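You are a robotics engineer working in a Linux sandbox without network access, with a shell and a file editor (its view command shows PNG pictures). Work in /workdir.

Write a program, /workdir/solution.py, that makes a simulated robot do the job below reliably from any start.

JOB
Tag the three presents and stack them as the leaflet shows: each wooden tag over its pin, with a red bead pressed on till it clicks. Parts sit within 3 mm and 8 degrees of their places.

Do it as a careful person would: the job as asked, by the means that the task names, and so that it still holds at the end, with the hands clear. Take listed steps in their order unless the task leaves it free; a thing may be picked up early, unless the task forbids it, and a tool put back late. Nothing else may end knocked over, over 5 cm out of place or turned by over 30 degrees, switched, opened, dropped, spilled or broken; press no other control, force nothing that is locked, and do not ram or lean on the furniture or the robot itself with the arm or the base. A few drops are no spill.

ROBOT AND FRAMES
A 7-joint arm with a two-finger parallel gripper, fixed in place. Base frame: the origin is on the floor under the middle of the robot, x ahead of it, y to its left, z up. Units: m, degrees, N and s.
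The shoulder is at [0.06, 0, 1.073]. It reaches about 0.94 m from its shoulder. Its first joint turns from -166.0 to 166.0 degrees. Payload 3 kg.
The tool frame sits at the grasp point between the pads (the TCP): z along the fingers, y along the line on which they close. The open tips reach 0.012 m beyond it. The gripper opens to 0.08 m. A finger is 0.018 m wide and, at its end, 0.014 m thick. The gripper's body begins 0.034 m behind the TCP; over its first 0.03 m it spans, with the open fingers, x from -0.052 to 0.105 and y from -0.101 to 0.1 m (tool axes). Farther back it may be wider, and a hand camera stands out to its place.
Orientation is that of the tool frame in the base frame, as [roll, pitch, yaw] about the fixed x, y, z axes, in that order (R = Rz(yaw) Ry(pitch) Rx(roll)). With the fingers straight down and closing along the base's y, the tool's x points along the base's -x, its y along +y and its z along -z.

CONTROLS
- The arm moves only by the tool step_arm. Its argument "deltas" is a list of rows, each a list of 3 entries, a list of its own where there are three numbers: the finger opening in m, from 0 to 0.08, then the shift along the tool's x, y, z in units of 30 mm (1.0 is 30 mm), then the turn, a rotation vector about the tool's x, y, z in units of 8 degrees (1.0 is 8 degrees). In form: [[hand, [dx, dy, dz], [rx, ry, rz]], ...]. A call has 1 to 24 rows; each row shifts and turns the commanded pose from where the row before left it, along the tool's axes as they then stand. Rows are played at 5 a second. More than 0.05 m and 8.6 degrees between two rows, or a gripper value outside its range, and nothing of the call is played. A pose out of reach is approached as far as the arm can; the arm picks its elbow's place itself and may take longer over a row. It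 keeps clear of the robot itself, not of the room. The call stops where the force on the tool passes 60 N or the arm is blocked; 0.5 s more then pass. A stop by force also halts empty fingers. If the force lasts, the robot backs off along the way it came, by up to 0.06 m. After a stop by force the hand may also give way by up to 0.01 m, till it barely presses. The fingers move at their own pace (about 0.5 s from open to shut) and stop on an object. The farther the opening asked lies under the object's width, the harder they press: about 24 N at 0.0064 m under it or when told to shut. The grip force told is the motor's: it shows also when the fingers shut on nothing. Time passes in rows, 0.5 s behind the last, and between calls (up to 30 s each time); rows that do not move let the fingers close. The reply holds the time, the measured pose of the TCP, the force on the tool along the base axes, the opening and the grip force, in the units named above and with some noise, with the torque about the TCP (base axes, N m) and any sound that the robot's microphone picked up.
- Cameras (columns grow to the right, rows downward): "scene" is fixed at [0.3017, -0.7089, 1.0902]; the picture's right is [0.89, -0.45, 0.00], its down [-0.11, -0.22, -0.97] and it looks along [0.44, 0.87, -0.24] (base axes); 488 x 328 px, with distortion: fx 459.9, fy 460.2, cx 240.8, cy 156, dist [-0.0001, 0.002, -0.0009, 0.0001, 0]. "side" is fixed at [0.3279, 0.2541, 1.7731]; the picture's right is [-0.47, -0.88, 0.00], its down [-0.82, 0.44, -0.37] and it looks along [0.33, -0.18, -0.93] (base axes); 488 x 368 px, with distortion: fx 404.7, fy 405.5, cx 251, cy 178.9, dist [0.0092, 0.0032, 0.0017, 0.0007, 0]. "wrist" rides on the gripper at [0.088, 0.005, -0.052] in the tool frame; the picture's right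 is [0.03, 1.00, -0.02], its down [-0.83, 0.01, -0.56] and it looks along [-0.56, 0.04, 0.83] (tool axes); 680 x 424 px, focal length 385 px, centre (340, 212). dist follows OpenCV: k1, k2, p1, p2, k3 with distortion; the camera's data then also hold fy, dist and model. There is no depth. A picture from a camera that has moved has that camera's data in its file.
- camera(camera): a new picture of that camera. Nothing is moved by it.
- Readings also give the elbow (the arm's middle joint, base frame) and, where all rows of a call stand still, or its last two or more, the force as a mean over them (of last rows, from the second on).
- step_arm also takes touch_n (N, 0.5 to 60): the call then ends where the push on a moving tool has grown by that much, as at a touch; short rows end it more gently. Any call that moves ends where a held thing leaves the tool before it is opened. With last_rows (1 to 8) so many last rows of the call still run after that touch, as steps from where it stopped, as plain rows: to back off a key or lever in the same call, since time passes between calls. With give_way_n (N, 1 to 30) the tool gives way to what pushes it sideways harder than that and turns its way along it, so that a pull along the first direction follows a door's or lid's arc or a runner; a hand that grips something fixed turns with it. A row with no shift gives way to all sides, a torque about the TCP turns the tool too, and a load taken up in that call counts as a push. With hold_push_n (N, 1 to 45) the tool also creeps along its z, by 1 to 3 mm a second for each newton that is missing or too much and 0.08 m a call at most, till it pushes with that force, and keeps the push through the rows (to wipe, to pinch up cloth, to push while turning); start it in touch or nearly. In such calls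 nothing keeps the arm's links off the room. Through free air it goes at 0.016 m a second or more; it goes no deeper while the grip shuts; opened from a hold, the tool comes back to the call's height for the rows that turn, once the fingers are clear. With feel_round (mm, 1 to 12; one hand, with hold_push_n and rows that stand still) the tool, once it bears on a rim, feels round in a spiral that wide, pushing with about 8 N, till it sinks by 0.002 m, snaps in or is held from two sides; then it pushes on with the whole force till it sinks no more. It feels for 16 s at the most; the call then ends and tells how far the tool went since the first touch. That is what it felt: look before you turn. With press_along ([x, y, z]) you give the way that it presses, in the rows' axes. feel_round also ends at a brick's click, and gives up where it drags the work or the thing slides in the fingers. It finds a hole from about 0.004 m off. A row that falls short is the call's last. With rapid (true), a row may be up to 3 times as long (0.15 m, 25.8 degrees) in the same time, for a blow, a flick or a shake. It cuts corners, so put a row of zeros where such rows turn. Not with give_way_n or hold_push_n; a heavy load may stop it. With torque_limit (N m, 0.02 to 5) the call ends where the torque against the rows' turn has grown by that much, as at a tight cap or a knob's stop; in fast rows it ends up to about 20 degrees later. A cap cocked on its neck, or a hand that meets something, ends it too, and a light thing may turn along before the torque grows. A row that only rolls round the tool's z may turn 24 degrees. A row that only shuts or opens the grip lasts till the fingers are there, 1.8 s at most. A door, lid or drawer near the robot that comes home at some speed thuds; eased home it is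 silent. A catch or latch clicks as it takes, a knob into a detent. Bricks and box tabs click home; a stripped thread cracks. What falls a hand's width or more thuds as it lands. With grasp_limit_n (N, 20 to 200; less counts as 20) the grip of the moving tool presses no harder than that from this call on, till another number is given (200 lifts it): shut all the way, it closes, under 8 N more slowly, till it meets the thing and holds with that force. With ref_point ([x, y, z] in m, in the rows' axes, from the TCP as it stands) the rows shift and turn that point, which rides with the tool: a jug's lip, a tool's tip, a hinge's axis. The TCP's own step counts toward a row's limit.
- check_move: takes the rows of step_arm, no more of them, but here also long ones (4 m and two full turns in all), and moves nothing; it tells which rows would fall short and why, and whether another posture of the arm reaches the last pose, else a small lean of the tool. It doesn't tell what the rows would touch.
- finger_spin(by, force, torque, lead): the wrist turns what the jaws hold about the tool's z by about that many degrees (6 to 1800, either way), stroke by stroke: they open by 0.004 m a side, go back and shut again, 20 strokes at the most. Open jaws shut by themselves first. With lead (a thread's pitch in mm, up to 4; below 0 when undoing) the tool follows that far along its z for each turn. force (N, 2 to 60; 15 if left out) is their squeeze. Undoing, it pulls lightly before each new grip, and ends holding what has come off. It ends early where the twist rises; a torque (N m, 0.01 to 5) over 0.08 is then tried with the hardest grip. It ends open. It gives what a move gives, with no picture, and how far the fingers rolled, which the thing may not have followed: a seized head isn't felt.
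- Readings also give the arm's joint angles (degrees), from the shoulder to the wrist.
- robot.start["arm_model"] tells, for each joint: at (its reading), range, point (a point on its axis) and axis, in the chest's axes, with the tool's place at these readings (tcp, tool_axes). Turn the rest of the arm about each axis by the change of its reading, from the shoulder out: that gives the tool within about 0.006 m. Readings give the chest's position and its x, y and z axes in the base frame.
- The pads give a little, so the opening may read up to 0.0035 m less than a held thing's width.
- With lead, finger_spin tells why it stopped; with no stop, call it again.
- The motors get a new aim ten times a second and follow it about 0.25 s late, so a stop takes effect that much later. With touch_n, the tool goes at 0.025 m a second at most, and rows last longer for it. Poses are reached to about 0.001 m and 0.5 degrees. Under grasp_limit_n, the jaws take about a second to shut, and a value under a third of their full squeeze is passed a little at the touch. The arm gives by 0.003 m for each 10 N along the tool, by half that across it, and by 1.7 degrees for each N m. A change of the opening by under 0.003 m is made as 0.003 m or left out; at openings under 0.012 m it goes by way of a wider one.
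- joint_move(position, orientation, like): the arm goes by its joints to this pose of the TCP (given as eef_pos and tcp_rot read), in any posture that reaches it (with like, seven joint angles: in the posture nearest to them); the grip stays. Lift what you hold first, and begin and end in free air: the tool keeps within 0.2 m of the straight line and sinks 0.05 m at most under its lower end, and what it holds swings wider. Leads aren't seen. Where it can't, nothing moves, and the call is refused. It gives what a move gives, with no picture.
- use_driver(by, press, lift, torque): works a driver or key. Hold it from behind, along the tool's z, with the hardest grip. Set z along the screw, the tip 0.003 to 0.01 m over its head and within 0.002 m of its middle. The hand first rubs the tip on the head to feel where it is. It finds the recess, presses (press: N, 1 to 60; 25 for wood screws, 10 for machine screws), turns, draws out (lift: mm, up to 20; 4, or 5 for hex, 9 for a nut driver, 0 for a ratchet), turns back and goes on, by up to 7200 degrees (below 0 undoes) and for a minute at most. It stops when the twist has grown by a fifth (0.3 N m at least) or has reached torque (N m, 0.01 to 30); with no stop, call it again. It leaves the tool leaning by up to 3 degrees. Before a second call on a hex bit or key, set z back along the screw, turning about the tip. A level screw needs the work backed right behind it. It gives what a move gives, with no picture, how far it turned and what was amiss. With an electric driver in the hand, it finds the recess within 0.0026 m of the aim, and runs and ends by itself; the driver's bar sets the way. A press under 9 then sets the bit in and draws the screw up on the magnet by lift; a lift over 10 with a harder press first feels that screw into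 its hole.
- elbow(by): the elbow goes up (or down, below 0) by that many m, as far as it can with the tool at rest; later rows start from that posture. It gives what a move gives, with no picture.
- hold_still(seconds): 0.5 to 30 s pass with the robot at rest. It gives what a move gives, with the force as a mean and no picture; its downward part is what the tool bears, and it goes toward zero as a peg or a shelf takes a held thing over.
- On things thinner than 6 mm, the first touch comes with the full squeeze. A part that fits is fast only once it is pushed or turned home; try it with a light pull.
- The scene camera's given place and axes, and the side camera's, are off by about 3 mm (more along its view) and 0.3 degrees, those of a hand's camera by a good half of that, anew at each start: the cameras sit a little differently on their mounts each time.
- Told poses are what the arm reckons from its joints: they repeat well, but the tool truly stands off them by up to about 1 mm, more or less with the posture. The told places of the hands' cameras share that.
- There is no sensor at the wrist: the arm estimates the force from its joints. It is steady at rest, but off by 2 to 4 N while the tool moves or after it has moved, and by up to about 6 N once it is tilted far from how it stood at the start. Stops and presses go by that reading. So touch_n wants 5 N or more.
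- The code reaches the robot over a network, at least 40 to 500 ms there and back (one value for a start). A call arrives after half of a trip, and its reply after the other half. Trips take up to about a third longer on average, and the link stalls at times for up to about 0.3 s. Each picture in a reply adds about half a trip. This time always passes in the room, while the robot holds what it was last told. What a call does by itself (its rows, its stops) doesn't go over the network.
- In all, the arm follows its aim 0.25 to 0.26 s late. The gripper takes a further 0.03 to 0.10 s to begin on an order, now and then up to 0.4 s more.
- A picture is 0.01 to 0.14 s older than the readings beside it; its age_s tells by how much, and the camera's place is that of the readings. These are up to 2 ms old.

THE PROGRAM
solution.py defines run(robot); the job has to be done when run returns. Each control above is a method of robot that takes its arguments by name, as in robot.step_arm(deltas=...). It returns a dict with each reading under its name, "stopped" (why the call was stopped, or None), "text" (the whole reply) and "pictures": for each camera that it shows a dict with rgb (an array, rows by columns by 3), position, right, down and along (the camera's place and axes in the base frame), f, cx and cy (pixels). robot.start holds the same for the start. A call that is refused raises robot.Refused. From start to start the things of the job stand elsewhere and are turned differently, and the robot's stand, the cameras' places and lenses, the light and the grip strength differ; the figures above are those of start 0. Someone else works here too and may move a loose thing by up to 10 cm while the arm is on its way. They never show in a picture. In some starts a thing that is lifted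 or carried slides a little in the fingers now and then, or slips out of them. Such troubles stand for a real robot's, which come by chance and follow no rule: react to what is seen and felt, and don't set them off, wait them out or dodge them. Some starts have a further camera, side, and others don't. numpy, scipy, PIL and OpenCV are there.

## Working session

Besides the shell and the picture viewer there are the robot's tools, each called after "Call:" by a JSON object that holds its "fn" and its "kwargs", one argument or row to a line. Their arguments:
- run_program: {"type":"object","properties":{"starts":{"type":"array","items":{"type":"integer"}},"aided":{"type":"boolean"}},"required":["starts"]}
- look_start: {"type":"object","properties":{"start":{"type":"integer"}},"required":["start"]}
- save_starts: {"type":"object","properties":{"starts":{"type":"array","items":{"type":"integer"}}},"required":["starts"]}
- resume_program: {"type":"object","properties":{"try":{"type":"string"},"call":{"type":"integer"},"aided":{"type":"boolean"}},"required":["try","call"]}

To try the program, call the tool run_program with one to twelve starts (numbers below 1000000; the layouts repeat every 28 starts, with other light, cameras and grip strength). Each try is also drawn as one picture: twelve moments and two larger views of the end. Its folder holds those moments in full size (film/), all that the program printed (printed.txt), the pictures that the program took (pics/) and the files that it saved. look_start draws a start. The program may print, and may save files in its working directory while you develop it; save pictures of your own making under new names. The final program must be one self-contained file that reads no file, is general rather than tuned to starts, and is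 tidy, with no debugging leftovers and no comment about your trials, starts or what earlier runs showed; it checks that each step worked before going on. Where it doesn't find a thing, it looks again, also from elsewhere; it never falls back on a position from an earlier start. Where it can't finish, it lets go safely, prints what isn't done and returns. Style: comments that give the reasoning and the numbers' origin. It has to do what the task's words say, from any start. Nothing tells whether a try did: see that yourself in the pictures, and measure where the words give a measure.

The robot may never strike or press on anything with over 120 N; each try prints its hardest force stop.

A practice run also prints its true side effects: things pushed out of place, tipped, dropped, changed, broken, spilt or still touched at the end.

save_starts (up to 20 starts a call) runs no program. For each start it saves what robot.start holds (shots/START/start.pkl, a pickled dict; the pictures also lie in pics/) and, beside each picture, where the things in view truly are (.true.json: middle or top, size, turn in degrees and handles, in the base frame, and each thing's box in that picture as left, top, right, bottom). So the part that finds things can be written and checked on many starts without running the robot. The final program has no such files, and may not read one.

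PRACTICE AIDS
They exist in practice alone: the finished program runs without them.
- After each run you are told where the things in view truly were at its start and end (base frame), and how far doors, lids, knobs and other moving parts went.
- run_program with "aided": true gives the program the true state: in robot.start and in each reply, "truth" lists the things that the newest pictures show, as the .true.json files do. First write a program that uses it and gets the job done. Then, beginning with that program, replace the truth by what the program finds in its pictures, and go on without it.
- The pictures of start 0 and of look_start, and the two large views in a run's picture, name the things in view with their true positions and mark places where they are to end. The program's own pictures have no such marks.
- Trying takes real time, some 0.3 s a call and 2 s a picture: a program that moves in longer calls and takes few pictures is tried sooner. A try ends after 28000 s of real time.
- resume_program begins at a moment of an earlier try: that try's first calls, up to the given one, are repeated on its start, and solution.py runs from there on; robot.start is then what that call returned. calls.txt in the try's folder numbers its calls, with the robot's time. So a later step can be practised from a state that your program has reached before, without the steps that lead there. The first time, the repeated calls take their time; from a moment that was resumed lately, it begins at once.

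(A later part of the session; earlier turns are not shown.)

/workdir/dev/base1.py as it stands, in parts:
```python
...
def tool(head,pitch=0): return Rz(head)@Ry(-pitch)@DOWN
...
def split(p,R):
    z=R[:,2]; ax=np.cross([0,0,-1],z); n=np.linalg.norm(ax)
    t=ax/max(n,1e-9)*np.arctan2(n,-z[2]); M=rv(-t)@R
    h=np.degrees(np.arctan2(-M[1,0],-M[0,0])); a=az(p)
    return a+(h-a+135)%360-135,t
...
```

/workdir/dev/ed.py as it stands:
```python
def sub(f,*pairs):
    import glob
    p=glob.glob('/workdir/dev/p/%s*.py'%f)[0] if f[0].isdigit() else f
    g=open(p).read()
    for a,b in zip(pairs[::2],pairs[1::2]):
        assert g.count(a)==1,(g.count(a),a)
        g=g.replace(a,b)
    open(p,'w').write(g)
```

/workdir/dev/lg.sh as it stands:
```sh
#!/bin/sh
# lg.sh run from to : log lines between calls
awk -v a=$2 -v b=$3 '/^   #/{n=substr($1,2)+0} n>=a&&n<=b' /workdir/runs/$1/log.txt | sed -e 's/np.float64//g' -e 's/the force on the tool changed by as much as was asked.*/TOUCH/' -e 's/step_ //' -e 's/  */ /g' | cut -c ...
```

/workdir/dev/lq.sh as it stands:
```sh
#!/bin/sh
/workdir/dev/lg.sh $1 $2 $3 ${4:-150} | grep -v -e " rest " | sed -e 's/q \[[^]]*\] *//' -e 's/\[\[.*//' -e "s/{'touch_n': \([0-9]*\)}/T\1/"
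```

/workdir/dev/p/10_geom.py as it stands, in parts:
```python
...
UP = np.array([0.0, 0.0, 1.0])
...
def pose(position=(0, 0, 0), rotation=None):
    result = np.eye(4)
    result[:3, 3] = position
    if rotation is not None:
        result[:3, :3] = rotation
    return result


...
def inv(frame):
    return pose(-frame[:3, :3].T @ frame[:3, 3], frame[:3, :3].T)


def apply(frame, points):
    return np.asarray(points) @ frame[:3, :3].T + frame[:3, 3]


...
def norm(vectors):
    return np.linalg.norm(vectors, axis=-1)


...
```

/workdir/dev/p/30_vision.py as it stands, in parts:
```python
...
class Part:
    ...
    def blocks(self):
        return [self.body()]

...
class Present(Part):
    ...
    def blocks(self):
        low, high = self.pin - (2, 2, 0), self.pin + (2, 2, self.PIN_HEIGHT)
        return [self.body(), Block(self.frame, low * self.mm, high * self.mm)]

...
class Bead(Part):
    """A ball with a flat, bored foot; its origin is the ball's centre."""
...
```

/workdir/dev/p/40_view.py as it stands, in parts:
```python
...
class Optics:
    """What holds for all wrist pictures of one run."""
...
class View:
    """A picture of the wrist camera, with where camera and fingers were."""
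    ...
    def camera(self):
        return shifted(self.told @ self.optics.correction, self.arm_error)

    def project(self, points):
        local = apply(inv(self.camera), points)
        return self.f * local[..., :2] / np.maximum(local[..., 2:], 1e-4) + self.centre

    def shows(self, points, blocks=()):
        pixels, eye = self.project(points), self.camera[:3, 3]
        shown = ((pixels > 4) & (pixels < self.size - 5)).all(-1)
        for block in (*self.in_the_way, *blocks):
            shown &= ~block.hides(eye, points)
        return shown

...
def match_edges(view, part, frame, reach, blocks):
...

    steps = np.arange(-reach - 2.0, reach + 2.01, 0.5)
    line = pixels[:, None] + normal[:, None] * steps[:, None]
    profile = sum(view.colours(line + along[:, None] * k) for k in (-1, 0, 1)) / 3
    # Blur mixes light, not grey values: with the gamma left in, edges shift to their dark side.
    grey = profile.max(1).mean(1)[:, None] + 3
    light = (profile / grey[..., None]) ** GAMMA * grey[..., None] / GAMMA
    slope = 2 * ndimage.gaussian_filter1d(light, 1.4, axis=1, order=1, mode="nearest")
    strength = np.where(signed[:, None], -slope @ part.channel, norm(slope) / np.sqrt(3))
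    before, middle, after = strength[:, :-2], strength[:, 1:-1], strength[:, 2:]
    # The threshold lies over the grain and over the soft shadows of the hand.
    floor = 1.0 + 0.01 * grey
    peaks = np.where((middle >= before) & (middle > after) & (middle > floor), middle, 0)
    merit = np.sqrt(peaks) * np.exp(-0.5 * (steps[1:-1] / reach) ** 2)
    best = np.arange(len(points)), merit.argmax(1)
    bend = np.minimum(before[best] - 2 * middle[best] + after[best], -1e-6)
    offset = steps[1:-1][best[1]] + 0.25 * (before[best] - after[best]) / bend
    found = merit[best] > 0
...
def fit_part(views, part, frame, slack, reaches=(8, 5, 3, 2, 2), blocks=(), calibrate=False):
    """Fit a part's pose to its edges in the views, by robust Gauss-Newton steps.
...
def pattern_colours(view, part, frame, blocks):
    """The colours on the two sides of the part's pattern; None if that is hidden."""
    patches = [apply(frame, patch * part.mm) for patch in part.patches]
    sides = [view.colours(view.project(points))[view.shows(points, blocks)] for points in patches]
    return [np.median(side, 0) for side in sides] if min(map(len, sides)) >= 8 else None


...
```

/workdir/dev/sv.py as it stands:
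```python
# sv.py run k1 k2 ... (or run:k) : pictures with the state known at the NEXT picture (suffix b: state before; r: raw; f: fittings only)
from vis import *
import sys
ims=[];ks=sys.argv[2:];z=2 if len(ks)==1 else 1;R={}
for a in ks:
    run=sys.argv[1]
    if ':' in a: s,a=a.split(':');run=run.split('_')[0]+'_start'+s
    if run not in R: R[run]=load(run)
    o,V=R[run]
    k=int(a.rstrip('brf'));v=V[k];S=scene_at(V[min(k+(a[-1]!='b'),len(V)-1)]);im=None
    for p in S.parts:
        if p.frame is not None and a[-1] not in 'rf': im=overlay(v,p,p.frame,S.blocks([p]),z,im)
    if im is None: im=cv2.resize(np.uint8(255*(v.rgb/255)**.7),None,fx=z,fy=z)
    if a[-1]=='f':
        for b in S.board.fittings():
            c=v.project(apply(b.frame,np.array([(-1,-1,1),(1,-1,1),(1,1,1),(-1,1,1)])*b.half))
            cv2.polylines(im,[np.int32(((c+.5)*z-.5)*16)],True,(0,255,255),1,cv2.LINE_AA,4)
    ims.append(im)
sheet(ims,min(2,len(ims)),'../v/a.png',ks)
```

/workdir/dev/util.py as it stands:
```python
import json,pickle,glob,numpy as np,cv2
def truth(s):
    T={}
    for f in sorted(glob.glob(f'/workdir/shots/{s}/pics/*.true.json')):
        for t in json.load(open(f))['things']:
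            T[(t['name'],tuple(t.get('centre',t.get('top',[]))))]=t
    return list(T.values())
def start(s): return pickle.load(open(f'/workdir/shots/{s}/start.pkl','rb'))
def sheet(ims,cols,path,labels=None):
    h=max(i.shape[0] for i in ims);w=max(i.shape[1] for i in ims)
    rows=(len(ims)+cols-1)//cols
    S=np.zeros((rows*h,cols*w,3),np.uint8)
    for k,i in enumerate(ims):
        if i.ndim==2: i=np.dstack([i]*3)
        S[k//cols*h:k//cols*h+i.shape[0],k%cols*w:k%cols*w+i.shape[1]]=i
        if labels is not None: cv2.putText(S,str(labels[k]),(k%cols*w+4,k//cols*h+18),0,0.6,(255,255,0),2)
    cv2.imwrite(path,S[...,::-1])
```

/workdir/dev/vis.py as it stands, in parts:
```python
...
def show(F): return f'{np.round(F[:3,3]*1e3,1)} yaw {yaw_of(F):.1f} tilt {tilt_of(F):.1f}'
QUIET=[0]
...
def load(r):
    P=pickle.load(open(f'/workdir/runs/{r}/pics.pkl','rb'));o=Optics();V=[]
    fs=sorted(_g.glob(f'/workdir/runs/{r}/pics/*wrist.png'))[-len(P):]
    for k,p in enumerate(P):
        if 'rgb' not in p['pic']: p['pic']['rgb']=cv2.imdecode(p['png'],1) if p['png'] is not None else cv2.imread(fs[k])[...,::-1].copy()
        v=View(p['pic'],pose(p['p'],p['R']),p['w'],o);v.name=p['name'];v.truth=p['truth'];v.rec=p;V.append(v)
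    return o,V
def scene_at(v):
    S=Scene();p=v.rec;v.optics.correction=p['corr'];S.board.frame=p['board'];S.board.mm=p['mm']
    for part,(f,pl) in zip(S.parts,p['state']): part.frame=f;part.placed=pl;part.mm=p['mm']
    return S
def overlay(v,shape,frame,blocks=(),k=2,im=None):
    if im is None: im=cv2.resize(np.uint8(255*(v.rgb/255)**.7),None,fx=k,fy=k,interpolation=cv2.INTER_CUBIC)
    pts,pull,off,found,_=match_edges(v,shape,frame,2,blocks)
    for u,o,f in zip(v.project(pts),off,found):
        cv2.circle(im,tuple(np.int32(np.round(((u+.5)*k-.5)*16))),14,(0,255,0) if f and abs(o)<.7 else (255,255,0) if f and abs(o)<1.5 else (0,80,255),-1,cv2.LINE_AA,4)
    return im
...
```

```bash
cd /workdir/dev; ./lq.sh 017_start9 146 172 | grep -v -e settle -e " fit " | cut -c1-100; echo; ./lq.sh 017_start20 212 221 | grep -v -e settle | cut -c1-100
```

```text
 #146 261.8 n=6 [ 574. -221. 952.6] F [-0.83, -2.23, -0.28] w 79.8 
 #147 pic 37
 TRUTH candy cane tag (0.57, -0.225, 0.84) 178.0 0
starry present is 1.0 180.0 [ 570.1 -222. 838.9] yaw 177.5 tilt 0.0
candy cane tag is 0.994 538.0 [ 568.6 -256.4 841.8] yaw 177.8 tilt 0.0
VERIFY candy cane tag True [0.19 0. 0.27]
 #148 265.5 n=9 [ 556.6 -395.2 891.4] F [-1.4, -2.1, 0.9] w 79.8 
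 #149 pic 38
red bead is 0.875 60.0 [ 554.6 -387.7 761.4] yaw 144.2 tilt 0.0
grasp red bead 0.1s y0 sh0 L[0 0] tw92
 #150 268.6 n=6 [ 553.9 -387.2 798.8] F [0.0, -1.8, 2.3] w 36.8 
 #151 pic 39
 TRUTH red bead (0.617, -0.311, 0.762) -123.0 0
SETBACK the red bead isn't where it was
 #152 270.6 n=2 [ 553.6 -387. 818.3] F [-0.2, -1.6, -0.8] w 36.8 
 #153 272.0 n=1 [ 553.7 -387. 843.7] F [-0.6, 0.0, -0.5] w 36.8 
 #154 274.2 n=6 [ 556.9 -393.5 891.7] F [-1.43, -0.25, 1.04] w 80.0 
 #155 pic 40
 #156 278.9 n=16 [ 500.3 -359. 1021.7] F [-0.71, -1.29, 0.27] w 80.0 
 #157 pic 41
 #158 282.1 n=8 [ 609.3 -312. 892.6] F [-0.4, -1.1, 0.8] w 80.0 
 #159 pic 42
red bead is 1.0 60.0 [ 616.4 -311.2 761.4] yaw 141.9 tilt 0.0
grasp red bead None
relay red bead 3.6s y0 sh0 L[-35 -20] tw-69
 #160 287.8 n=11 [ 616.8 -311.5 857. ] F [-2.1, 0.2, 1.6] w 36.9 
 #161 291.0 n=3 T10 [ 616.1 -311.2 801.8] F [-1.1, -1.2, 1.9] w 36.9 
 #162 pic 43
red bead is 1.0 60.0 [ 616.1 -311.2 761.4] yaw 141.9 tilt 0.0
 #163 293.0 n=4 [ 616.4 -311.6 801.7] F [-1.2, 0.2, 0.8] w 36.9 
 #164 295.3 n=8 T8 [ 616.7 -311.5 771.1] F [-0.2, -1.6, 1.3] w 36.9 
 #165 296.7 n=2 [ 616.6 -311.5 771.1] F [-0.24, -1.68, 0.99] w 15.0 
 #166 297.8 n=2 [ 616.1 -310.9 791.1] F [-0.1, -0.2, -1.6] w 15.0 
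 #167 pic 44
 TRUTH red bead (0.617, -0.31, 0.782) -123.0 0
SETBACK the red bead isn't seen in the fingers
 #168 299.7 n=2 [ 616.5 -311.6 811. ] F [-0.7, 0.9, -0.4] w 15.0 
 #169 301.0 n=2 [ 616.6 -311.3 866.7] F [-0.4, -1.2, 0.4] w 15.0 
 #170 303.0 n=6 [ 645.6 -330.2 783.5] F [-1.4, -1.1, 2.2] w 15.0 
 #171 304.5 n=4 T6 [ 646.4 -331. 771.1] F [-3.2, 1.2, 4.4] w 15.0 
 #172 305.7 n=2 [ 645.9 -331.1 770.4] F [-2.81, 0.69, 2.14] w 24.1 

 #212 pic 53
 TRUTH red bead (0.545, 0.608, 0.805) 17.0 0
brown present is 0.988 192.0 [565.8 534.7 794.1] yaw -61.2 tilt 0.0
red bead is 1.0 60.0 [545.2 608.3 803.8] yaw -121.4 tilt 0.0
VERIFY red bead True [ 0.96 0. 60.15]
 #213 391.9 n=20 [728. 163.7 875.5] F [2.3, 0.9, 0.0] w 79.9 
 #214 393.2 elbow n=0 {'by': 0.2} [728.5 164.4 875.6] F [1.5, 0.9, 0.6] w 79.9 {'out of reach, appro
 #215 pic 54
red bead is 0.938 60.0 [739.9 150.8 758.4] yaw -158.0 tilt 0.0
grasp red bead 0.2s y0 sh0 L[0 0] tw-51
 #216 396.0 n=6 [739.9 150.3 795. ] F [1.9, 0.9, 0.7] w 37.0 
 #217 pic 55
red bead is 0.929 59.0 [740.3 150.4 758.4] yaw -158.0 tilt 0.0
 #218 398.1 n=4 [739.7 151.3 796.2] F [1.1, 0.7, 1.6] w 37.0 
 #219 399.7 n=4 [740.3 149.7 795.3] F [1.1, 0.0, 1.9] w 37.0 
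 #220 402.1 n=8 T8 [741. 150.1 778.8] F [1.4, 0.5, 3.0] w 37.0 stopped in row 7: TOUCH
SETBACK the arm was stopped (stopped in row 7: TOUCH
 #221 403.3 n=2 [740.2 149.7 798.3] F [0.6, 1.2, -0.6] w 37.0 
```

```bash
cd /workdir/dev; python3 - <<'E'
from vis import *
o,V=load('017_start20');S=scene_at(V[55])
for b in S.beads: print(show(b.frame),b.placed,apply(inv(S.board.frame),b.frame[:3,3])*1e3)
E
python3 sv.py 017_start9 44b 20:55b 20:8 10:8
```

```text
[545.2 608.3 803.8] yaw -121.4 tilt 0.0 True [-152.94   60.08   52.18]
[739.9 150.8 758.4] yaw -158.0 tilt 0.0 False [330.98 -54.12   6.79]
[572.1 365.8 800.9] yaw -131.2 tilt 0.0 False [ 58.36 -61.9   49.33]
```

View /workdir/v/a.png

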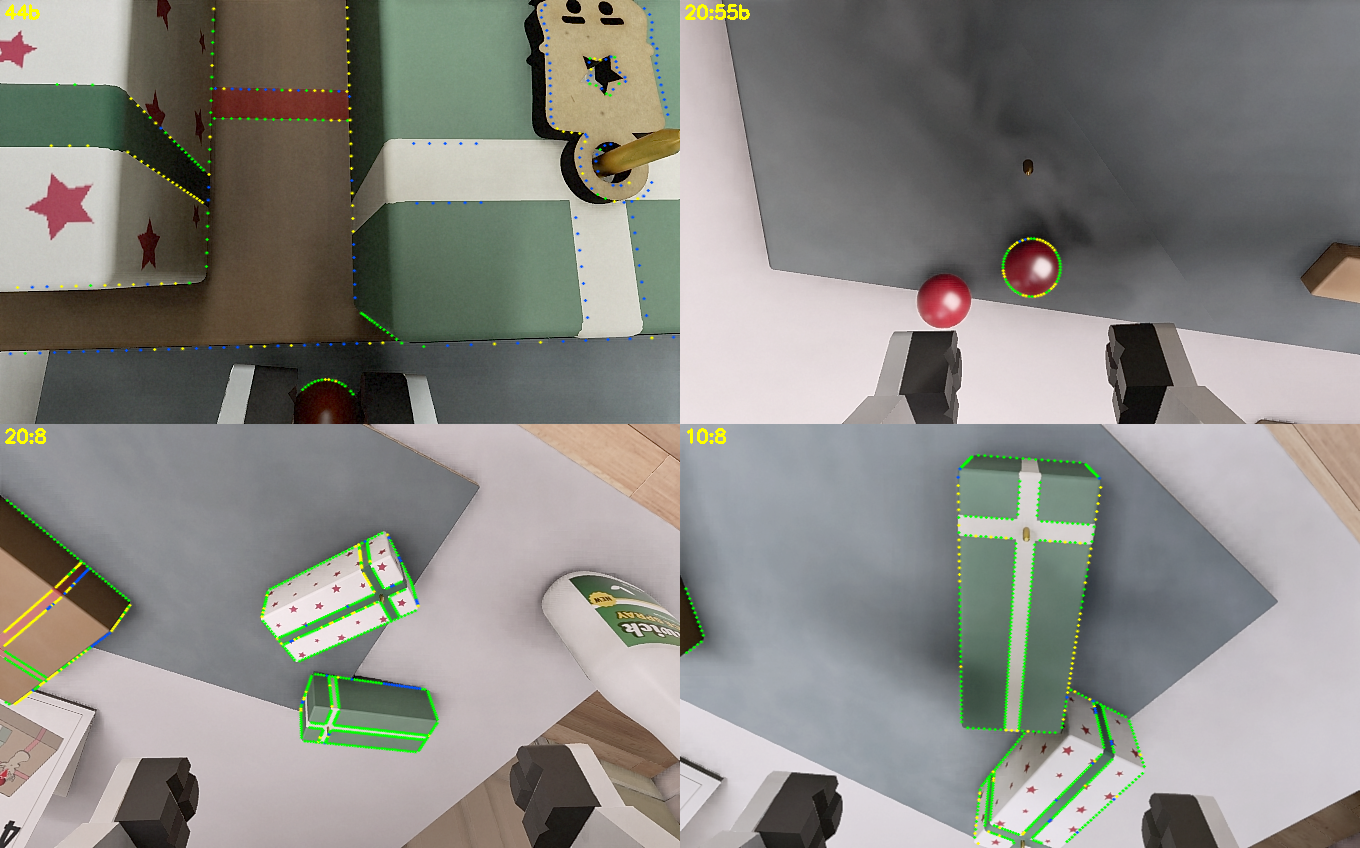

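```bash
cd /workdir/dev; ./lq.sh 017_start9 173 213 | grep -v -e settle -e " fit " -e " n=" -e present | cut -c1-100; grep -h "TRUTH red bead" ../runs/017_start9/log.txt | tail -4;  python3 sv.py 017_start9 48b 49b 50b 51b
```

```text
 #175 pic 45
 TRUTH red bead (0.647, -0.33, 0.762) -123.0 0
red bead is 0.933 60.0 [ 646.5 -330.7 761.4] yaw 141.9 tilt 0.0
grasp red bead 3.1s y0 sh0 L[-15 -26] tw-39
 #178 pic 46
red bead is 1.0 60.0 [ 646.4 -331.2 761.4] yaw 141.9 tilt 0.0
 #183 pic 47
 TRUTH red bead (0.647, -0.331, 0.781) -123.0 0
red bead is 1.0 22.0 [ 650.4 -337.4 763.6] yaw 152.6 tilt 33.6
hold change [ -6.1 2.2 -18. ] yaw 10.7 tilt 33.5
 #187 pic 48
 TRUTH red bead (0.71, -0.248, 0.838) -44.0 33
red bead is 1.0 22.0 [ 724.2 -243.8 828.3] yaw -123.1 tilt 0.2
hold change [ 1. -0.7 0.6] yaw 0.0 tilt 0.0
bead down 0 0 [-0.77 -0.37 2.19]
 #194 pic 49
 TRUTH red bead (0.706, -0.252, 0.807) -59.0 69
VERIFY red bead False [ 1.21 2.36 60.07]
 #197 pic 50
 #199 pic 51
 #201 pic 52
red bead is 0.857 60.0 [ 708.5 -249.6 803.6] yaw 159.8 tilt 0.0
grasp red bead 2.0s y0 sh0 L[0 0] tw31
 #204 pic 53
red bead is 1.0 34.0 [ 707.4 -252.1 806.5] yaw 159.8 tilt 0.0
 #209 pic 54
 TRUTH red bead (0.706, -0.252, 0.827) -59.0 69
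red bead is 0.944 20.0 [ 712.5 -250.8 821.9] yaw -173.3 tilt 12.6
hold change [-4. -2.8 -4.3] yaw 27.0 tilt 12.7
 #212 pic 55
 TRUTH red bead (0.719, -0.244, 0.831) -72.0 78
red bead is 0.882 21.0 [ 723.9 -243.9 828.9] yaw 177.2 tilt 0.4
hold change [ 2.2 -0. 0.8] yaw 0.0 tilt 0.0
      TRUTH red bead (0.706, -0.252, 0.807) -59.0 69
      TRUTH red bead (0.706, -0.252, 0.827) -59.0 69
      TRUTH red bead (0.719, -0.244, 0.831) -72.0 78
      TRUTH red bead (0.717, -0.248, 0.807) -71.0 91
```

View /workdir/v/a.png

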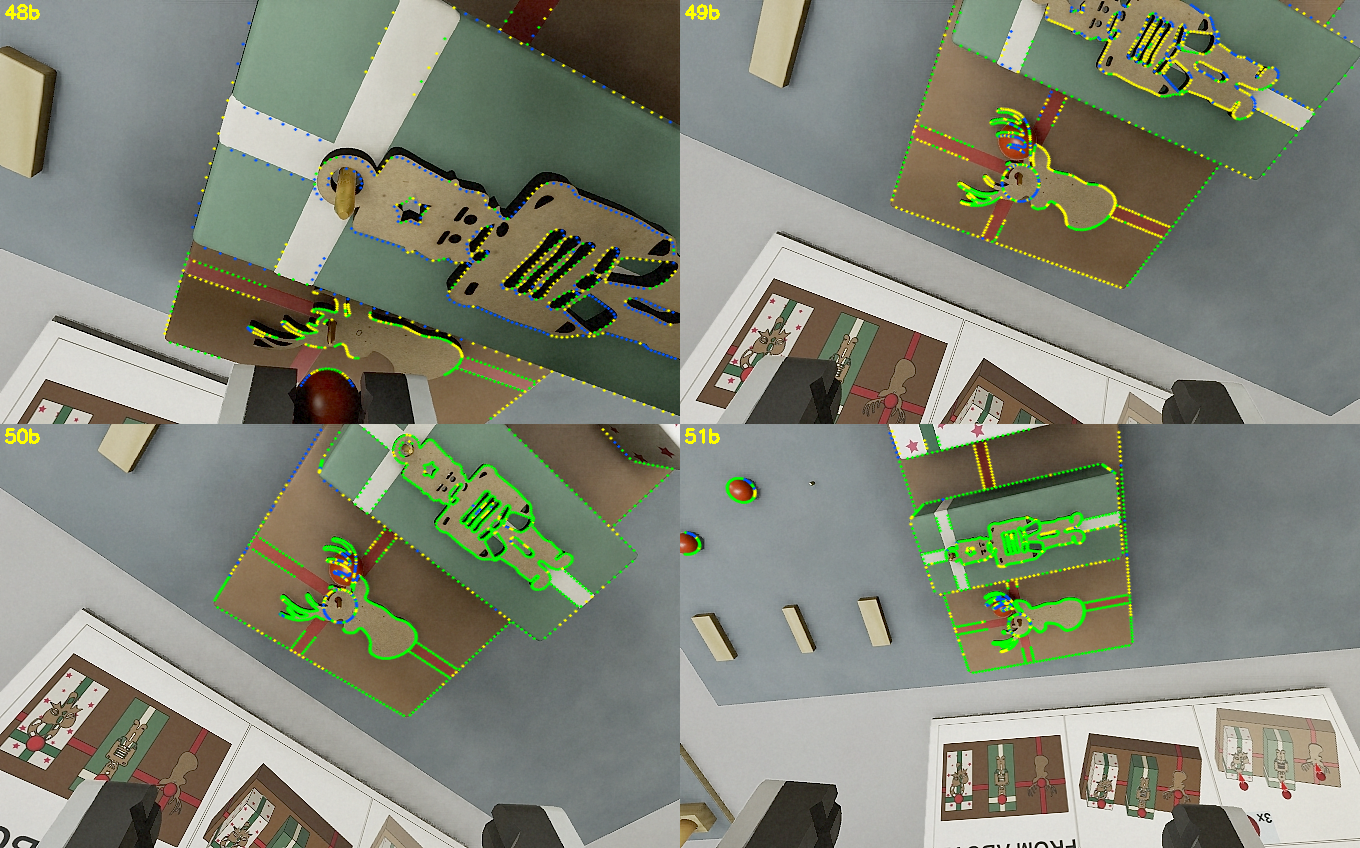

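```bash
cd /workdir/dev; cat > mkbeads.py <<'E'
from vis import *
QUIET[0]=1
D=[]
for d in sorted(glob.glob('/workdir/runs/01[457]_*')):
    run=d.split('/')[-1]
    if run=='014_start8': continue
    o,V=load(run);n={}
    for k,v in enumerate(V):
        if v.rec['board'] is None or k>80: continue
        S=scene_at(v)
        for t in v.truth or []:
            if t['name']!='red bead': continue
            c=np.array(t['centre'])-UP*.0009*(t['tilt']<30);dist=norm(c-v.camera[:3,3])
            if not v.shows(c[None],S.blocks(S.beads))[0] and norm(c-v.tool[:3,3])>.02: continue
            kind='hand' if norm(c-v.tool[:3,3])<.02 else ('far' if dist>.28 else 'near')+('_board' if c[2]<S.board.frame[2,3]+.03 else '_tag')
            n[kind]=n.get(kind,0)+1
            if n[kind]>{'hand':6,'near_tag':8}.get(kind,3): continue
            u=np.int32(v.project(c));a=np.maximum(u-70,0);r=dict(v.rec);r['pic']=dict(r['pic']);p=r['pic'];p['rgb']=v.rgb[a[1]:u[1]+70,a[0]:u[0]+70].copy();p['cx']-=a[0];p['cy']-=a[1]
            D.append((run[2:3]+'_'+run[9:]+f':{k}',kind,r,c))
pickle.dump(D,open('beads.pkl','wb'));print(collections.Counter(d[1] for d in D))
E
python3 mkbeads.py; cat > tb2.py <<'E'
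from vis import *
QUIET[0]=1
D=pickle.load(open('beads.pkl','rb'))
E0=Bead.edges
def mk(rec):
    v=View(rec['pic'],pose(rec['p'],rec['R']),rec['w'],Optics());v.rec=rec;return v,scene_at(v)
M=[(n,k,*mk(r),c) for n,k,r,c in D]
for ch in (None,(.5,-.7,-.3),(.3,-1,0),(.2,-1,0),(.1,-1,0)):
    Bead.edges=lambda s,e:(*E0(s,e)[:3],np.full(60,ch is not None))
    R={};rng=np.random.default_rng(0)
    for n,kind,v,S,c in M:
        p=S.beads[0];p.channel=np.float32(ch or (0,0,0))
        f=fit_part([v],p,pose(c+rng.uniform(-1,1,3)*(.0015,.0015,0)),(20,20,.3,.001,.001,.001),(8,6,4,3,3,2,2),S.blocks(S.beads))
        if f.count>=12: R.setdefault(kind,[]).append((f.score,norm((f.frame[:3,3]-c)[:2])*1e3))
    print(ch)
    for k,r in R.items(): r=np.array(r);print('   ',k,'score',np.percentile(r[:,0],[0,3,10,50]),'err',np.percentile(r[:,1],[50,90,97,100]))
C=[]
for n,kind,v,S,c in M:
    k=pattern_colours(v,S.beads[0],pose(c),S.blocks(S.beads))
    if k: C.append((k[0][0]/(k[0][1]+1e-3),k[1][0]/(k[1][1]+1e-3)))
C=np.array(C);print(np.percentile(C[:,0],[0,1,5,50]),np.percentile(C[:,1],[50,95,99,100]),np.percentile(C[:,0]/C[:,1],[0,1,5]))
E
python3 tb2.py
```

```text
Counter({'hand': 89, 'far_board': 78, 'near_board': 73, 'near_tag': 29, 'far_tag': 9})
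None
    far_board score [0.47 0.5  0.58 0.81] err [0.79 2.14 3.09 3.95]
    near_board score [0.27 0.58 0.61 0.87] err [0.92 2.04 3.04 3.45]
    hand score [0.57 0.74 0.97 1.  ] err [0.87 1.64 2.3  2.97]
    near_tag score [0.69 0.69 0.72 0.91] err [0.97 1.57 1.65 1.68]
    far_tag score [0.6  0.6  0.6  0.76] err [0.63 1.07 1.43 1.59]
(0.5, -0.7, -0.3)
    far_board score [0.5  0.57 0.62 0.91] err [0.71 1.22 1.64 1.93]
    near_board score [0.   0.51 0.62 0.96] err [0.83 1.7  1.88 2.5 ]
    hand score [0.31 0.42 0.6  1.  ] err [0.95 1.83 2.66 3.36]
    near_tag score [0.6  0.61 0.65 0.83] err [0.79 1.54 1.87 2.25]
    far_tag score [0.5  0.52 0.55 0.66] err [0.64 1.05 1.27 1.37]
(0.3, -1, 0)
    far_board score [0.59 0.63 0.71 1.  ] err [0.72 1.17 1.62 1.83]
    near_board score [0.   0.57 0.64 0.94] err [0.84 1.69 1.89 2.5 ]
    hand score [0.43 0.66 0.87 1.  ] err [1.04 2.12 2.54 3.02]
    near_tag score [0.64 0.65 0.68 0.83] err [0.71 1.41 2.31 2.52]
    far_tag score [0.6  0.61 0.63 0.75] err [0.71 1.32 1.36 1.37]
(0.2, -1, 0)
    far_board score [0.62 0.65 0.7  1.  ] err [0.73 1.16 1.56 1.72]
    near_board score [0.   0.56 0.64 0.88] err [0.81 1.83 2.44 3.04]
    hand score [0.48 0.61 0.87 1.  ] err [1.08 2.13 2.53 2.96]
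    near_tag score [0.6  0.65 0.69 0.83] err [0.62 1.41 2.33 2.55]
    far_tag score [0.63 0.65 0.7  0.77] err [0.66 1.32 1.52 1.6 ]
(0.1, -1, 0)
    far_board score [0.53 0.62 0.68 1.  ] err [0.71 1.16 1.51 1.67]
    near_board score [0.07 0.56 0.61 0.82] err [0.79 1.8  2.45 3.38]
    hand score [0.55 0.71 0.92 1.  ] err [1.09 2.15 2.59 3.32]
    near_tag score [0.6  0.62 0.63 0.82] err [0.63 1.41 2.32 2.56]
    far_tag score [0.6  0.62 0.67 0.8 ] err [0.69 1.33 1.57 1.67]
[2.27 2.71 2.87 4.82] [ 0.99  3.24  6.24 10.85] [0.49 0.83 1.54]
```

```bash
cd /workdir/dev; python3 - <<'E'
from ed import sub
sub('40','''    strength = np.where(signed[:, None], -slope @ part.channel, norm(slope) / np.sqrt(3))
''','''    strength = np.maximum(signed[:, None] * (-slope @ part.channel),
                          (1 - signed[:, None]) * norm(slope) / np.sqrt(3))
''')
sub('tb2.py','for ch in (None,(.5,-.7,-.3),(.3,-1,0),(.2,-1,0),(.1,-1,0)):','for ch,sg in (((.3,-1,0),.5),((.3,-1,0),.7),((.4,-1.3,0),.85),((.6,-1.3,0),.75)):','ch is not None','sg','print(ch)','print(ch,sg)',
"        if f.count>=12:","        if sg==.7 and f.score<.68 and len(ims)<24: ims.append(overlay(v,p,f.frame,S.blocks(S.beads),2)[60:220,60:220]);lab.append(n)\n        if f.count>=12:",'E0=Bead.edges','E0=Bead.edges;ims=[];lab=[]','C=[]',"sheet(ims,8,'../v/a.png',lab);C=[]")
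E
python3 tb2.py; ./lq.sh 017_start20 15 26 | grep -e bead -e pic | grep -v TRUTH | cut -c1-130
```

```text
(0.3, -1, 0) 0.5
    far_board score [0.28 0.53 0.6  0.87] err [0.73 1.16 1.62 2.7 ]
    near_board score [0.27 0.46 0.56 0.79] err [0.89 1.9  2.86 3.13]
    hand score [0.29 0.68 0.97 1.  ] err [0.87 1.68 2.34 2.97]
    near_tag score [0.66 0.66 0.68 0.9 ] err [0.93 1.57 1.66 1.73]
    far_tag score [0.53 0.55 0.59 0.77] err [0.58 1.   1.19 1.27]
(0.3, -1, 0) 0.7
    far_board score [0.56 0.6  0.68 1.  ] err [0.72 1.16 1.59 1.83]
    near_board score [0.   0.54 0.62 0.86] err [0.85 1.56 1.84 2.53]
    hand score [0.07 0.72 0.96 1.  ] err [0.93 1.8  2.43 3.06]
    near_tag score [0.61 0.62 0.68 0.86] err [0.72 1.62 1.76 2.16]
    far_tag score [0.6  0.62 0.65 0.75] err [0.69 1.25 1.29 1.3 ]
(0.4, -1.3, 0) 0.85
    far_board score [0.56 0.63 0.71 1.  ] err [0.73 1.18 1.62 1.84]
    near_board score [0.   0.56 0.66 0.94] err [0.88 1.69 1.89 2.5 ]
    hand score [0.4  0.55 0.93 1.  ] err [1.04 2.05 2.52 3.02]
    near_tag score [0.64 0.65 0.71 0.86] err [0.72 1.41 2.3  2.51]
    far_tag score [0.57 0.58 0.62 0.75] err [0.7  1.31 1.33 1.34]
(0.6, -1.3, 0) 0.75
    far_board score [0.5  0.56 0.62 0.96] err [0.71 1.19 1.66 1.92]
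    near_board score [0.   0.59 0.66 0.94] err [0.82 1.73 1.85 2.53]
    hand score [0.57 0.58 0.94 1.  ] err [0.97 1.91 2.78 3.38]
    near_tag score [0.66 0.68 0.69 0.87] err [0.74 1.5  2.09 2.39]
    far_tag score [0.5  0.52 0.58 0.77] err [0.69 1.06 1.28 1.37]
[2.27 2.71 2.87 4.82] [ 0.99  3.24  6.24 10.85] [0.49 0.83 1.54]
 #18 pic 6
 #20 pic 7
red bead fit 0.917 25.0 [561.2 603.3 758.4] yaw -121.9 tilt 0.0 False 
red bead fit 0.867 34.0 [188.8 684. 758.4] yaw -121.9 tilt 0.0 False 
red bead fit 0.938 60.0 [669.9 207.4 758.4] yaw -158.0 tilt 0.0 True 
red bead fit 0.8 60.0 [741. 150.2 758.3] yaw -158.0 tilt 0.0 True 
red bead fit 0.735 60.0 [943. 376.5 758.3] yaw -158.0 tilt 0.0 False 
red bead fit 0.917 25.0 [561.2 603.3 758.4] yaw -121.9 tilt 0.0 False 
red bead fit 0.867 34.0 [188.8 684. 758.4] yaw -121.9 tilt 0.0 False 
red bead fit 0.8 60.0 [741. 150.2 758.3] yaw -158.0 tilt 0.0 True 
red bead fit 0.735 60.0 [943. 376.5 758.3] yaw -158.0 tilt 0.0 False 
red bead fit 0.917 25.0 [561.2 603.3 758.4] yaw -121.9 tilt 0.0 False 
red bead fit 0.867 34.0 [188.8 684. 758.4] yaw -121.9 tilt 0.0 False 
red bead fit 0.735 60.0 [943. 376.5 758.3] yaw -158.0 tilt 0.0 False 
 #22 pic 8
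red bead fit 0.875 13.0 [564.9 606.4 758.4] yaw -116.1 tilt 0.0 False None
 #24 pic 9
red bead fit 0.833 26.0 [589.8 387. 758.4] yaw -131.2 tilt 0.0 True 
red bead fit 1.0 10.0 [351.3 662.2 758.4] yaw -131.2 tilt 0.0 False None
red bead fit 0.75 60.0 [784.2 617.9 800.5] yaw -131.2 tilt 0.0 False 
red bead fit 0.719 60.0 [765.8 630.8 800.6] yaw -131.2 tilt 0.0 False 
 #26 pic 10
red bead is 1.0 22.0 [572.1 365.8 800.9] yaw -131.2 tilt 0.0
```

View /workdir/v/a.png

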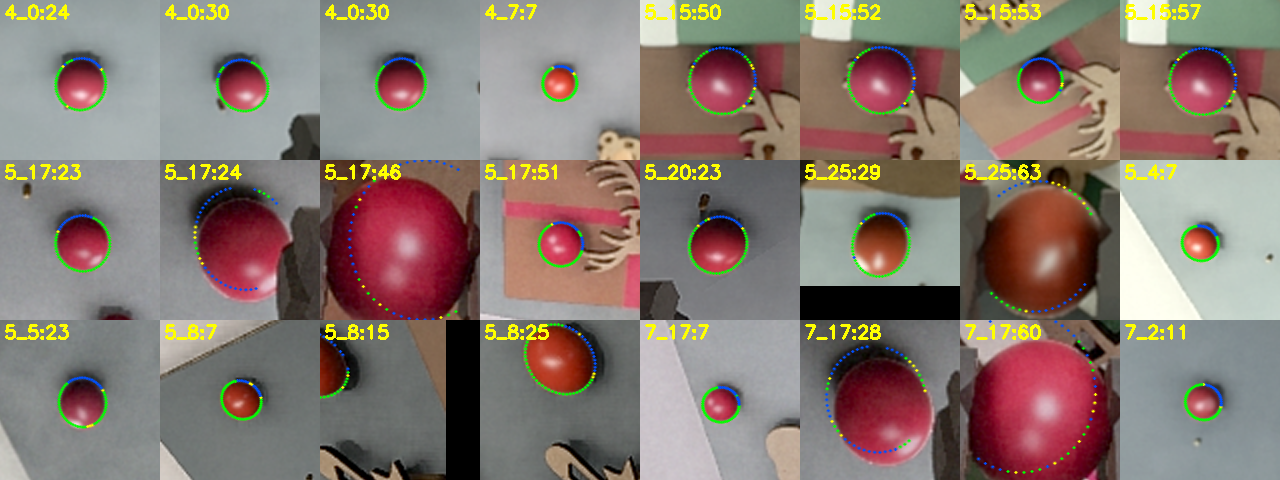

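```bash
cd /workdir/dev; wc -l p/*.py; cat p/10_geom.py p/15_hand.py
```

```text
  109 p/10_geom.py
  106 p/15_hand.py
   78 p/20_outlines.py
  252 p/30_vision.py
  228 p/40_view.py
  106 p/50_arm.py
  242 p/60_scene.py
  491 p/70_job.py
 1612 total
import collections
import itertools

import cv2
import numpy as np
from scipy import fft, ndimage
from scipy.spatial.transform import Rotation

MM = 0.001
UP = np.array([0.0, 0.0, 1.0])


# ---------------------------------------------------------------- geometry
# Poses are 4 x 4 matrices; lengths are in m and angles in degrees.

def pose(position=(0, 0, 0), rotation=None):
    result = np.eye(4)
    result[:3, 3] = position
    if rotation is not None:
        result[:3, :3] = rotation
    return result


def rot(vector):
    """The matrix of a rotation vector given in degrees."""
    return cv2.Rodrigues(np.radians(np.asarray(vector, float)))[0]


def rot_vector(matrix):
    return Rotation.from_matrix(matrix[:3, :3]).as_rotvec(degrees=True)


def inv(frame):
    return pose(-frame[:3, :3].T @ frame[:3, 3], frame[:3, :3].T)


def apply(frame, points):
    return np.asarray(points) @ frame[:3, :3].T + frame[:3, 3]


def shifted(frame, shift):
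    return pose(frame[:3, 3] + shift, frame[:3, :3])


def level_pose(position, yaw):
    return pose(position, rot(UP * yaw))


def yaw_of(frame):
    return np.degrees(np.arctan2(frame[1, 0] - frame[0, 1], frame[0, 0] + frame[1, 1]))


def tilt_of(frame):
    return np.degrees(np.arccos(np.clip(frame[2, 2], -1, 1)))


def wrap(angle):
    return (angle + 180) % 360 - 180


def norm(vectors):
    return np.linalg.norm(vectors, axis=-1)


def unit(vectors):
    return vectors / np.maximum(norm(vectors), 1e-12)[..., None]


def apart(a, b):
    """Distance and angle between two poses."""
    return norm(a[:3, 3] - b[:3, 3]), norm(rot_vector(inv(a) @ b))


class Block:
    """A box in space: it stands for a thing that hides others or may be hit."""

    def __init__(self, frame, low, high):
        low, high = np.minimum(low, high), np.maximum(low, high)
        self.frame = frame @ pose((low + high) / 2)
        self.half = (high - low) / 2
        # The upright box round it is what the hand has to stay above.
        self.upright = inv(level_pose(self.frame[:3, 3], yaw_of(frame)))
        self.extent = np.abs(self.upright[:3, :3] @ frame[:3, :3]) @ self.half
        self.top = self.frame[2, 3] + self.extent[2]

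    def beside(self, points):
        """How far outside the points lie as seen from above (below 0: inside)."""
        return (np.abs(apply(self.upright, points)) - self.extent)[..., :2].max(-1)

    def hides(self, eye, points):
        local = inv(self.frame)
        start = apply(local, eye)
        ray = apply(local, points) - start + 1e-12
        a, b = (-self.half - start) / ray, (self.half - start) / ray
        enter, leave = np.minimum(a, b).max(-1), np.maximum(a, b).min(-1)
        return (enter < leave) & (enter < 1) & (leave > 0)

    def surface(self, spacing):
        ticks = [np.linspace(-1, 1, int(np.ceil(2 * half / spacing)) + 1) for half in self.half]
        grid = np.stack(np.meshgrid(*ticks), -1).reshape(-1, 3)
        return apply(self.frame, grid[np.abs(grid).max(1) == 1] * self.half)


def clearance(points, blocks, margin):
    """How far the points could sink till they meet a block, each widened by `margin`."""
    return min((points[block.beside(points) < margin, 2].min(initial=np.inf) - block.top
                for block in blocks), default=np.inf)


# ---------------------------------------------------------------- the hand

SHOULDER = np.array([0.06, 0.0, 1.073])
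FINGERS_DOWN = np.diag([-1.0, 1.0, -1.0])
TIP = 12 * MM               # how far the fingertips reach beyond the TCP
WIDE = 0.08

# Boxes in the tool frame, in mm, from the robot's data and from pictures of the hand:
# palm, housing, rear box, camera with its bracket, and flange.
HAND_BOXES = (((-22, -101, -50), (22, 101, -34)), ((-31, -101, -100), (31, 101, -50)),
              ((-52, -16, -100), (-28, 16, -45)), ((60, -22, -100), (112, 22, -45)),
              ((-50, -50, -200), (50, 50, -100)))
HAND_POINTS = np.vstack([Block(np.eye(4), *np.array(box) * MM).surface(10 * MM)
                         for box in HAND_BOXES])
# A finger, from its pad's face: the tip, and the shank that slants outward above it.
FINGER_BOXES = (((-9, 0, -8), (9, 14, 12)), ((-11, 0, -16), (11, 21, -9)),
                ((-11, 0, -34), (11, 26, -16)))


def finger_blocks(tool, opening, grow=0):
    grown = np.array(FINGER_BOXES) + np.array([[-1, -0.3, -1], [1, 1, 1]]) * grow
    return [Block(tool @ pose((0, side * opening / 2, 0)), *box * (1, side, 1) * MM)
            for side in (-1, 1) for box in grown]


FINGER_POINTS = np.vstack([Block(np.eye(4), *np.array(box) * MM).surface(5 * MM)
                           for box in FINGER_BOXES])


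def finger_points(opening):
    one = FINGER_POINTS + (0, opening / 2, 0)
    return np.vstack([one, one * (1, -1, 1)])


def azimuth(point):
    return np.degrees(np.arctan2(point[1] - SHOULDER[1], point[0] - SHOULDER[0]))


def radius_of(point):
    return norm((point - SHOULDER)[..., :2])


def outward(point):
    return unit((point - SHOULDER) * (1, 1, 0))


def polar(angle, radius, height):
    return SHOULDER * (1, 1, 0) + rot(UP * angle) @ (radius, 0, height)


def hand_pose(position, heading, lean=(0, 0, 0)):
    """Fingers down and the camera looking toward `heading`, then turned by `lean`."""
    return pose(position, rot(lean) @ rot(UP * heading) @ FINGERS_DOWN)


def lean_of(tool):
    axis = np.cross(-UP, tool[:3, 2])
    return unit(axis) * np.degrees(np.arctan2(norm(axis), -tool[2, 2]))


TWIST_MIDDLE = 45           # the last joint's range is 164 degrees to each side of this


def twist_of(tool, near=TWIST_MIDDLE):
    """The hand's heading against the arm's direction, counted within 180 degrees of `near`."""
    heading = yaw_of(rot(-lean_of(tool)) @ tool[:3, :3] @ FINGERS_DOWN)
    return near + wrap(heading - azimuth(tool[:3, 3]) - near)


def wrist_of(tool):
    """The wrist's centre: by the arm model, 207 mm behind the TCP and 88 mm off its axis."""
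    axis = tool[:3, 2]
    flange = tool[:3, 3] - 0.207 * axis
    away = flange - SHOULDER
    return flange - 0.088 * unit(away - axis * (away @ axis))


def spare_reach(tool):
    """What is left of the 719 mm from the shoulder to the wrist of the stretched arm."""
    return 0.719 - norm(wrist_of(tool) - SHOULDER)


# `pose` is the tool in the part's frame before the fingers shut, `held` the same once they have
# pushed the part to their middle. `kind` is "sides", "pin", or "flat" for a tag with no room
# under its edges.
Grasp = collections.namedtuple("Grasp", "cost pose held width opening kind")


def both_ways(values):
    return sorted({0, *values, *np.negative(values)})


def grasps_at(point, width, headings, pitches, cost=0.0, rolls=(), shifts=(), kind="sides"):
    """Ways to grip with the fingers' lowest corner at `point`. Upright, centred and wide open is
    best; leaning gains reach, and a narrow opening or a shift (mm) avoids a neighbour."""
    for heading, pitch in itertools.product(headings, both_ways(pitches)):
        slant = np.radians(abs(pitch))
        upright = hand_pose(point + UP * (TIP * np.cos(slant) + 9 * MM * np.sin(slant)), heading)
        pitched = upright @ pose(rotation=rot((0, pitch, 0)))
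        yield Grasp(cost + abs(pitch) / 12 + 1, pitched, pitched, width, width + 9 * MM, kind)
        for roll, shift in itertools.product(both_ways(rolls), both_ways(shifts)):
            held = pitched @ pose(rotation=rot((roll, 0, 0)))
            yield Grasp(cost + abs(pitch) / 12 + abs(roll) / 4 + abs(shift) / 6,
                        held @ pose((0, shift * MM, 0)), held, width, width + 20 * MM, kind)
```

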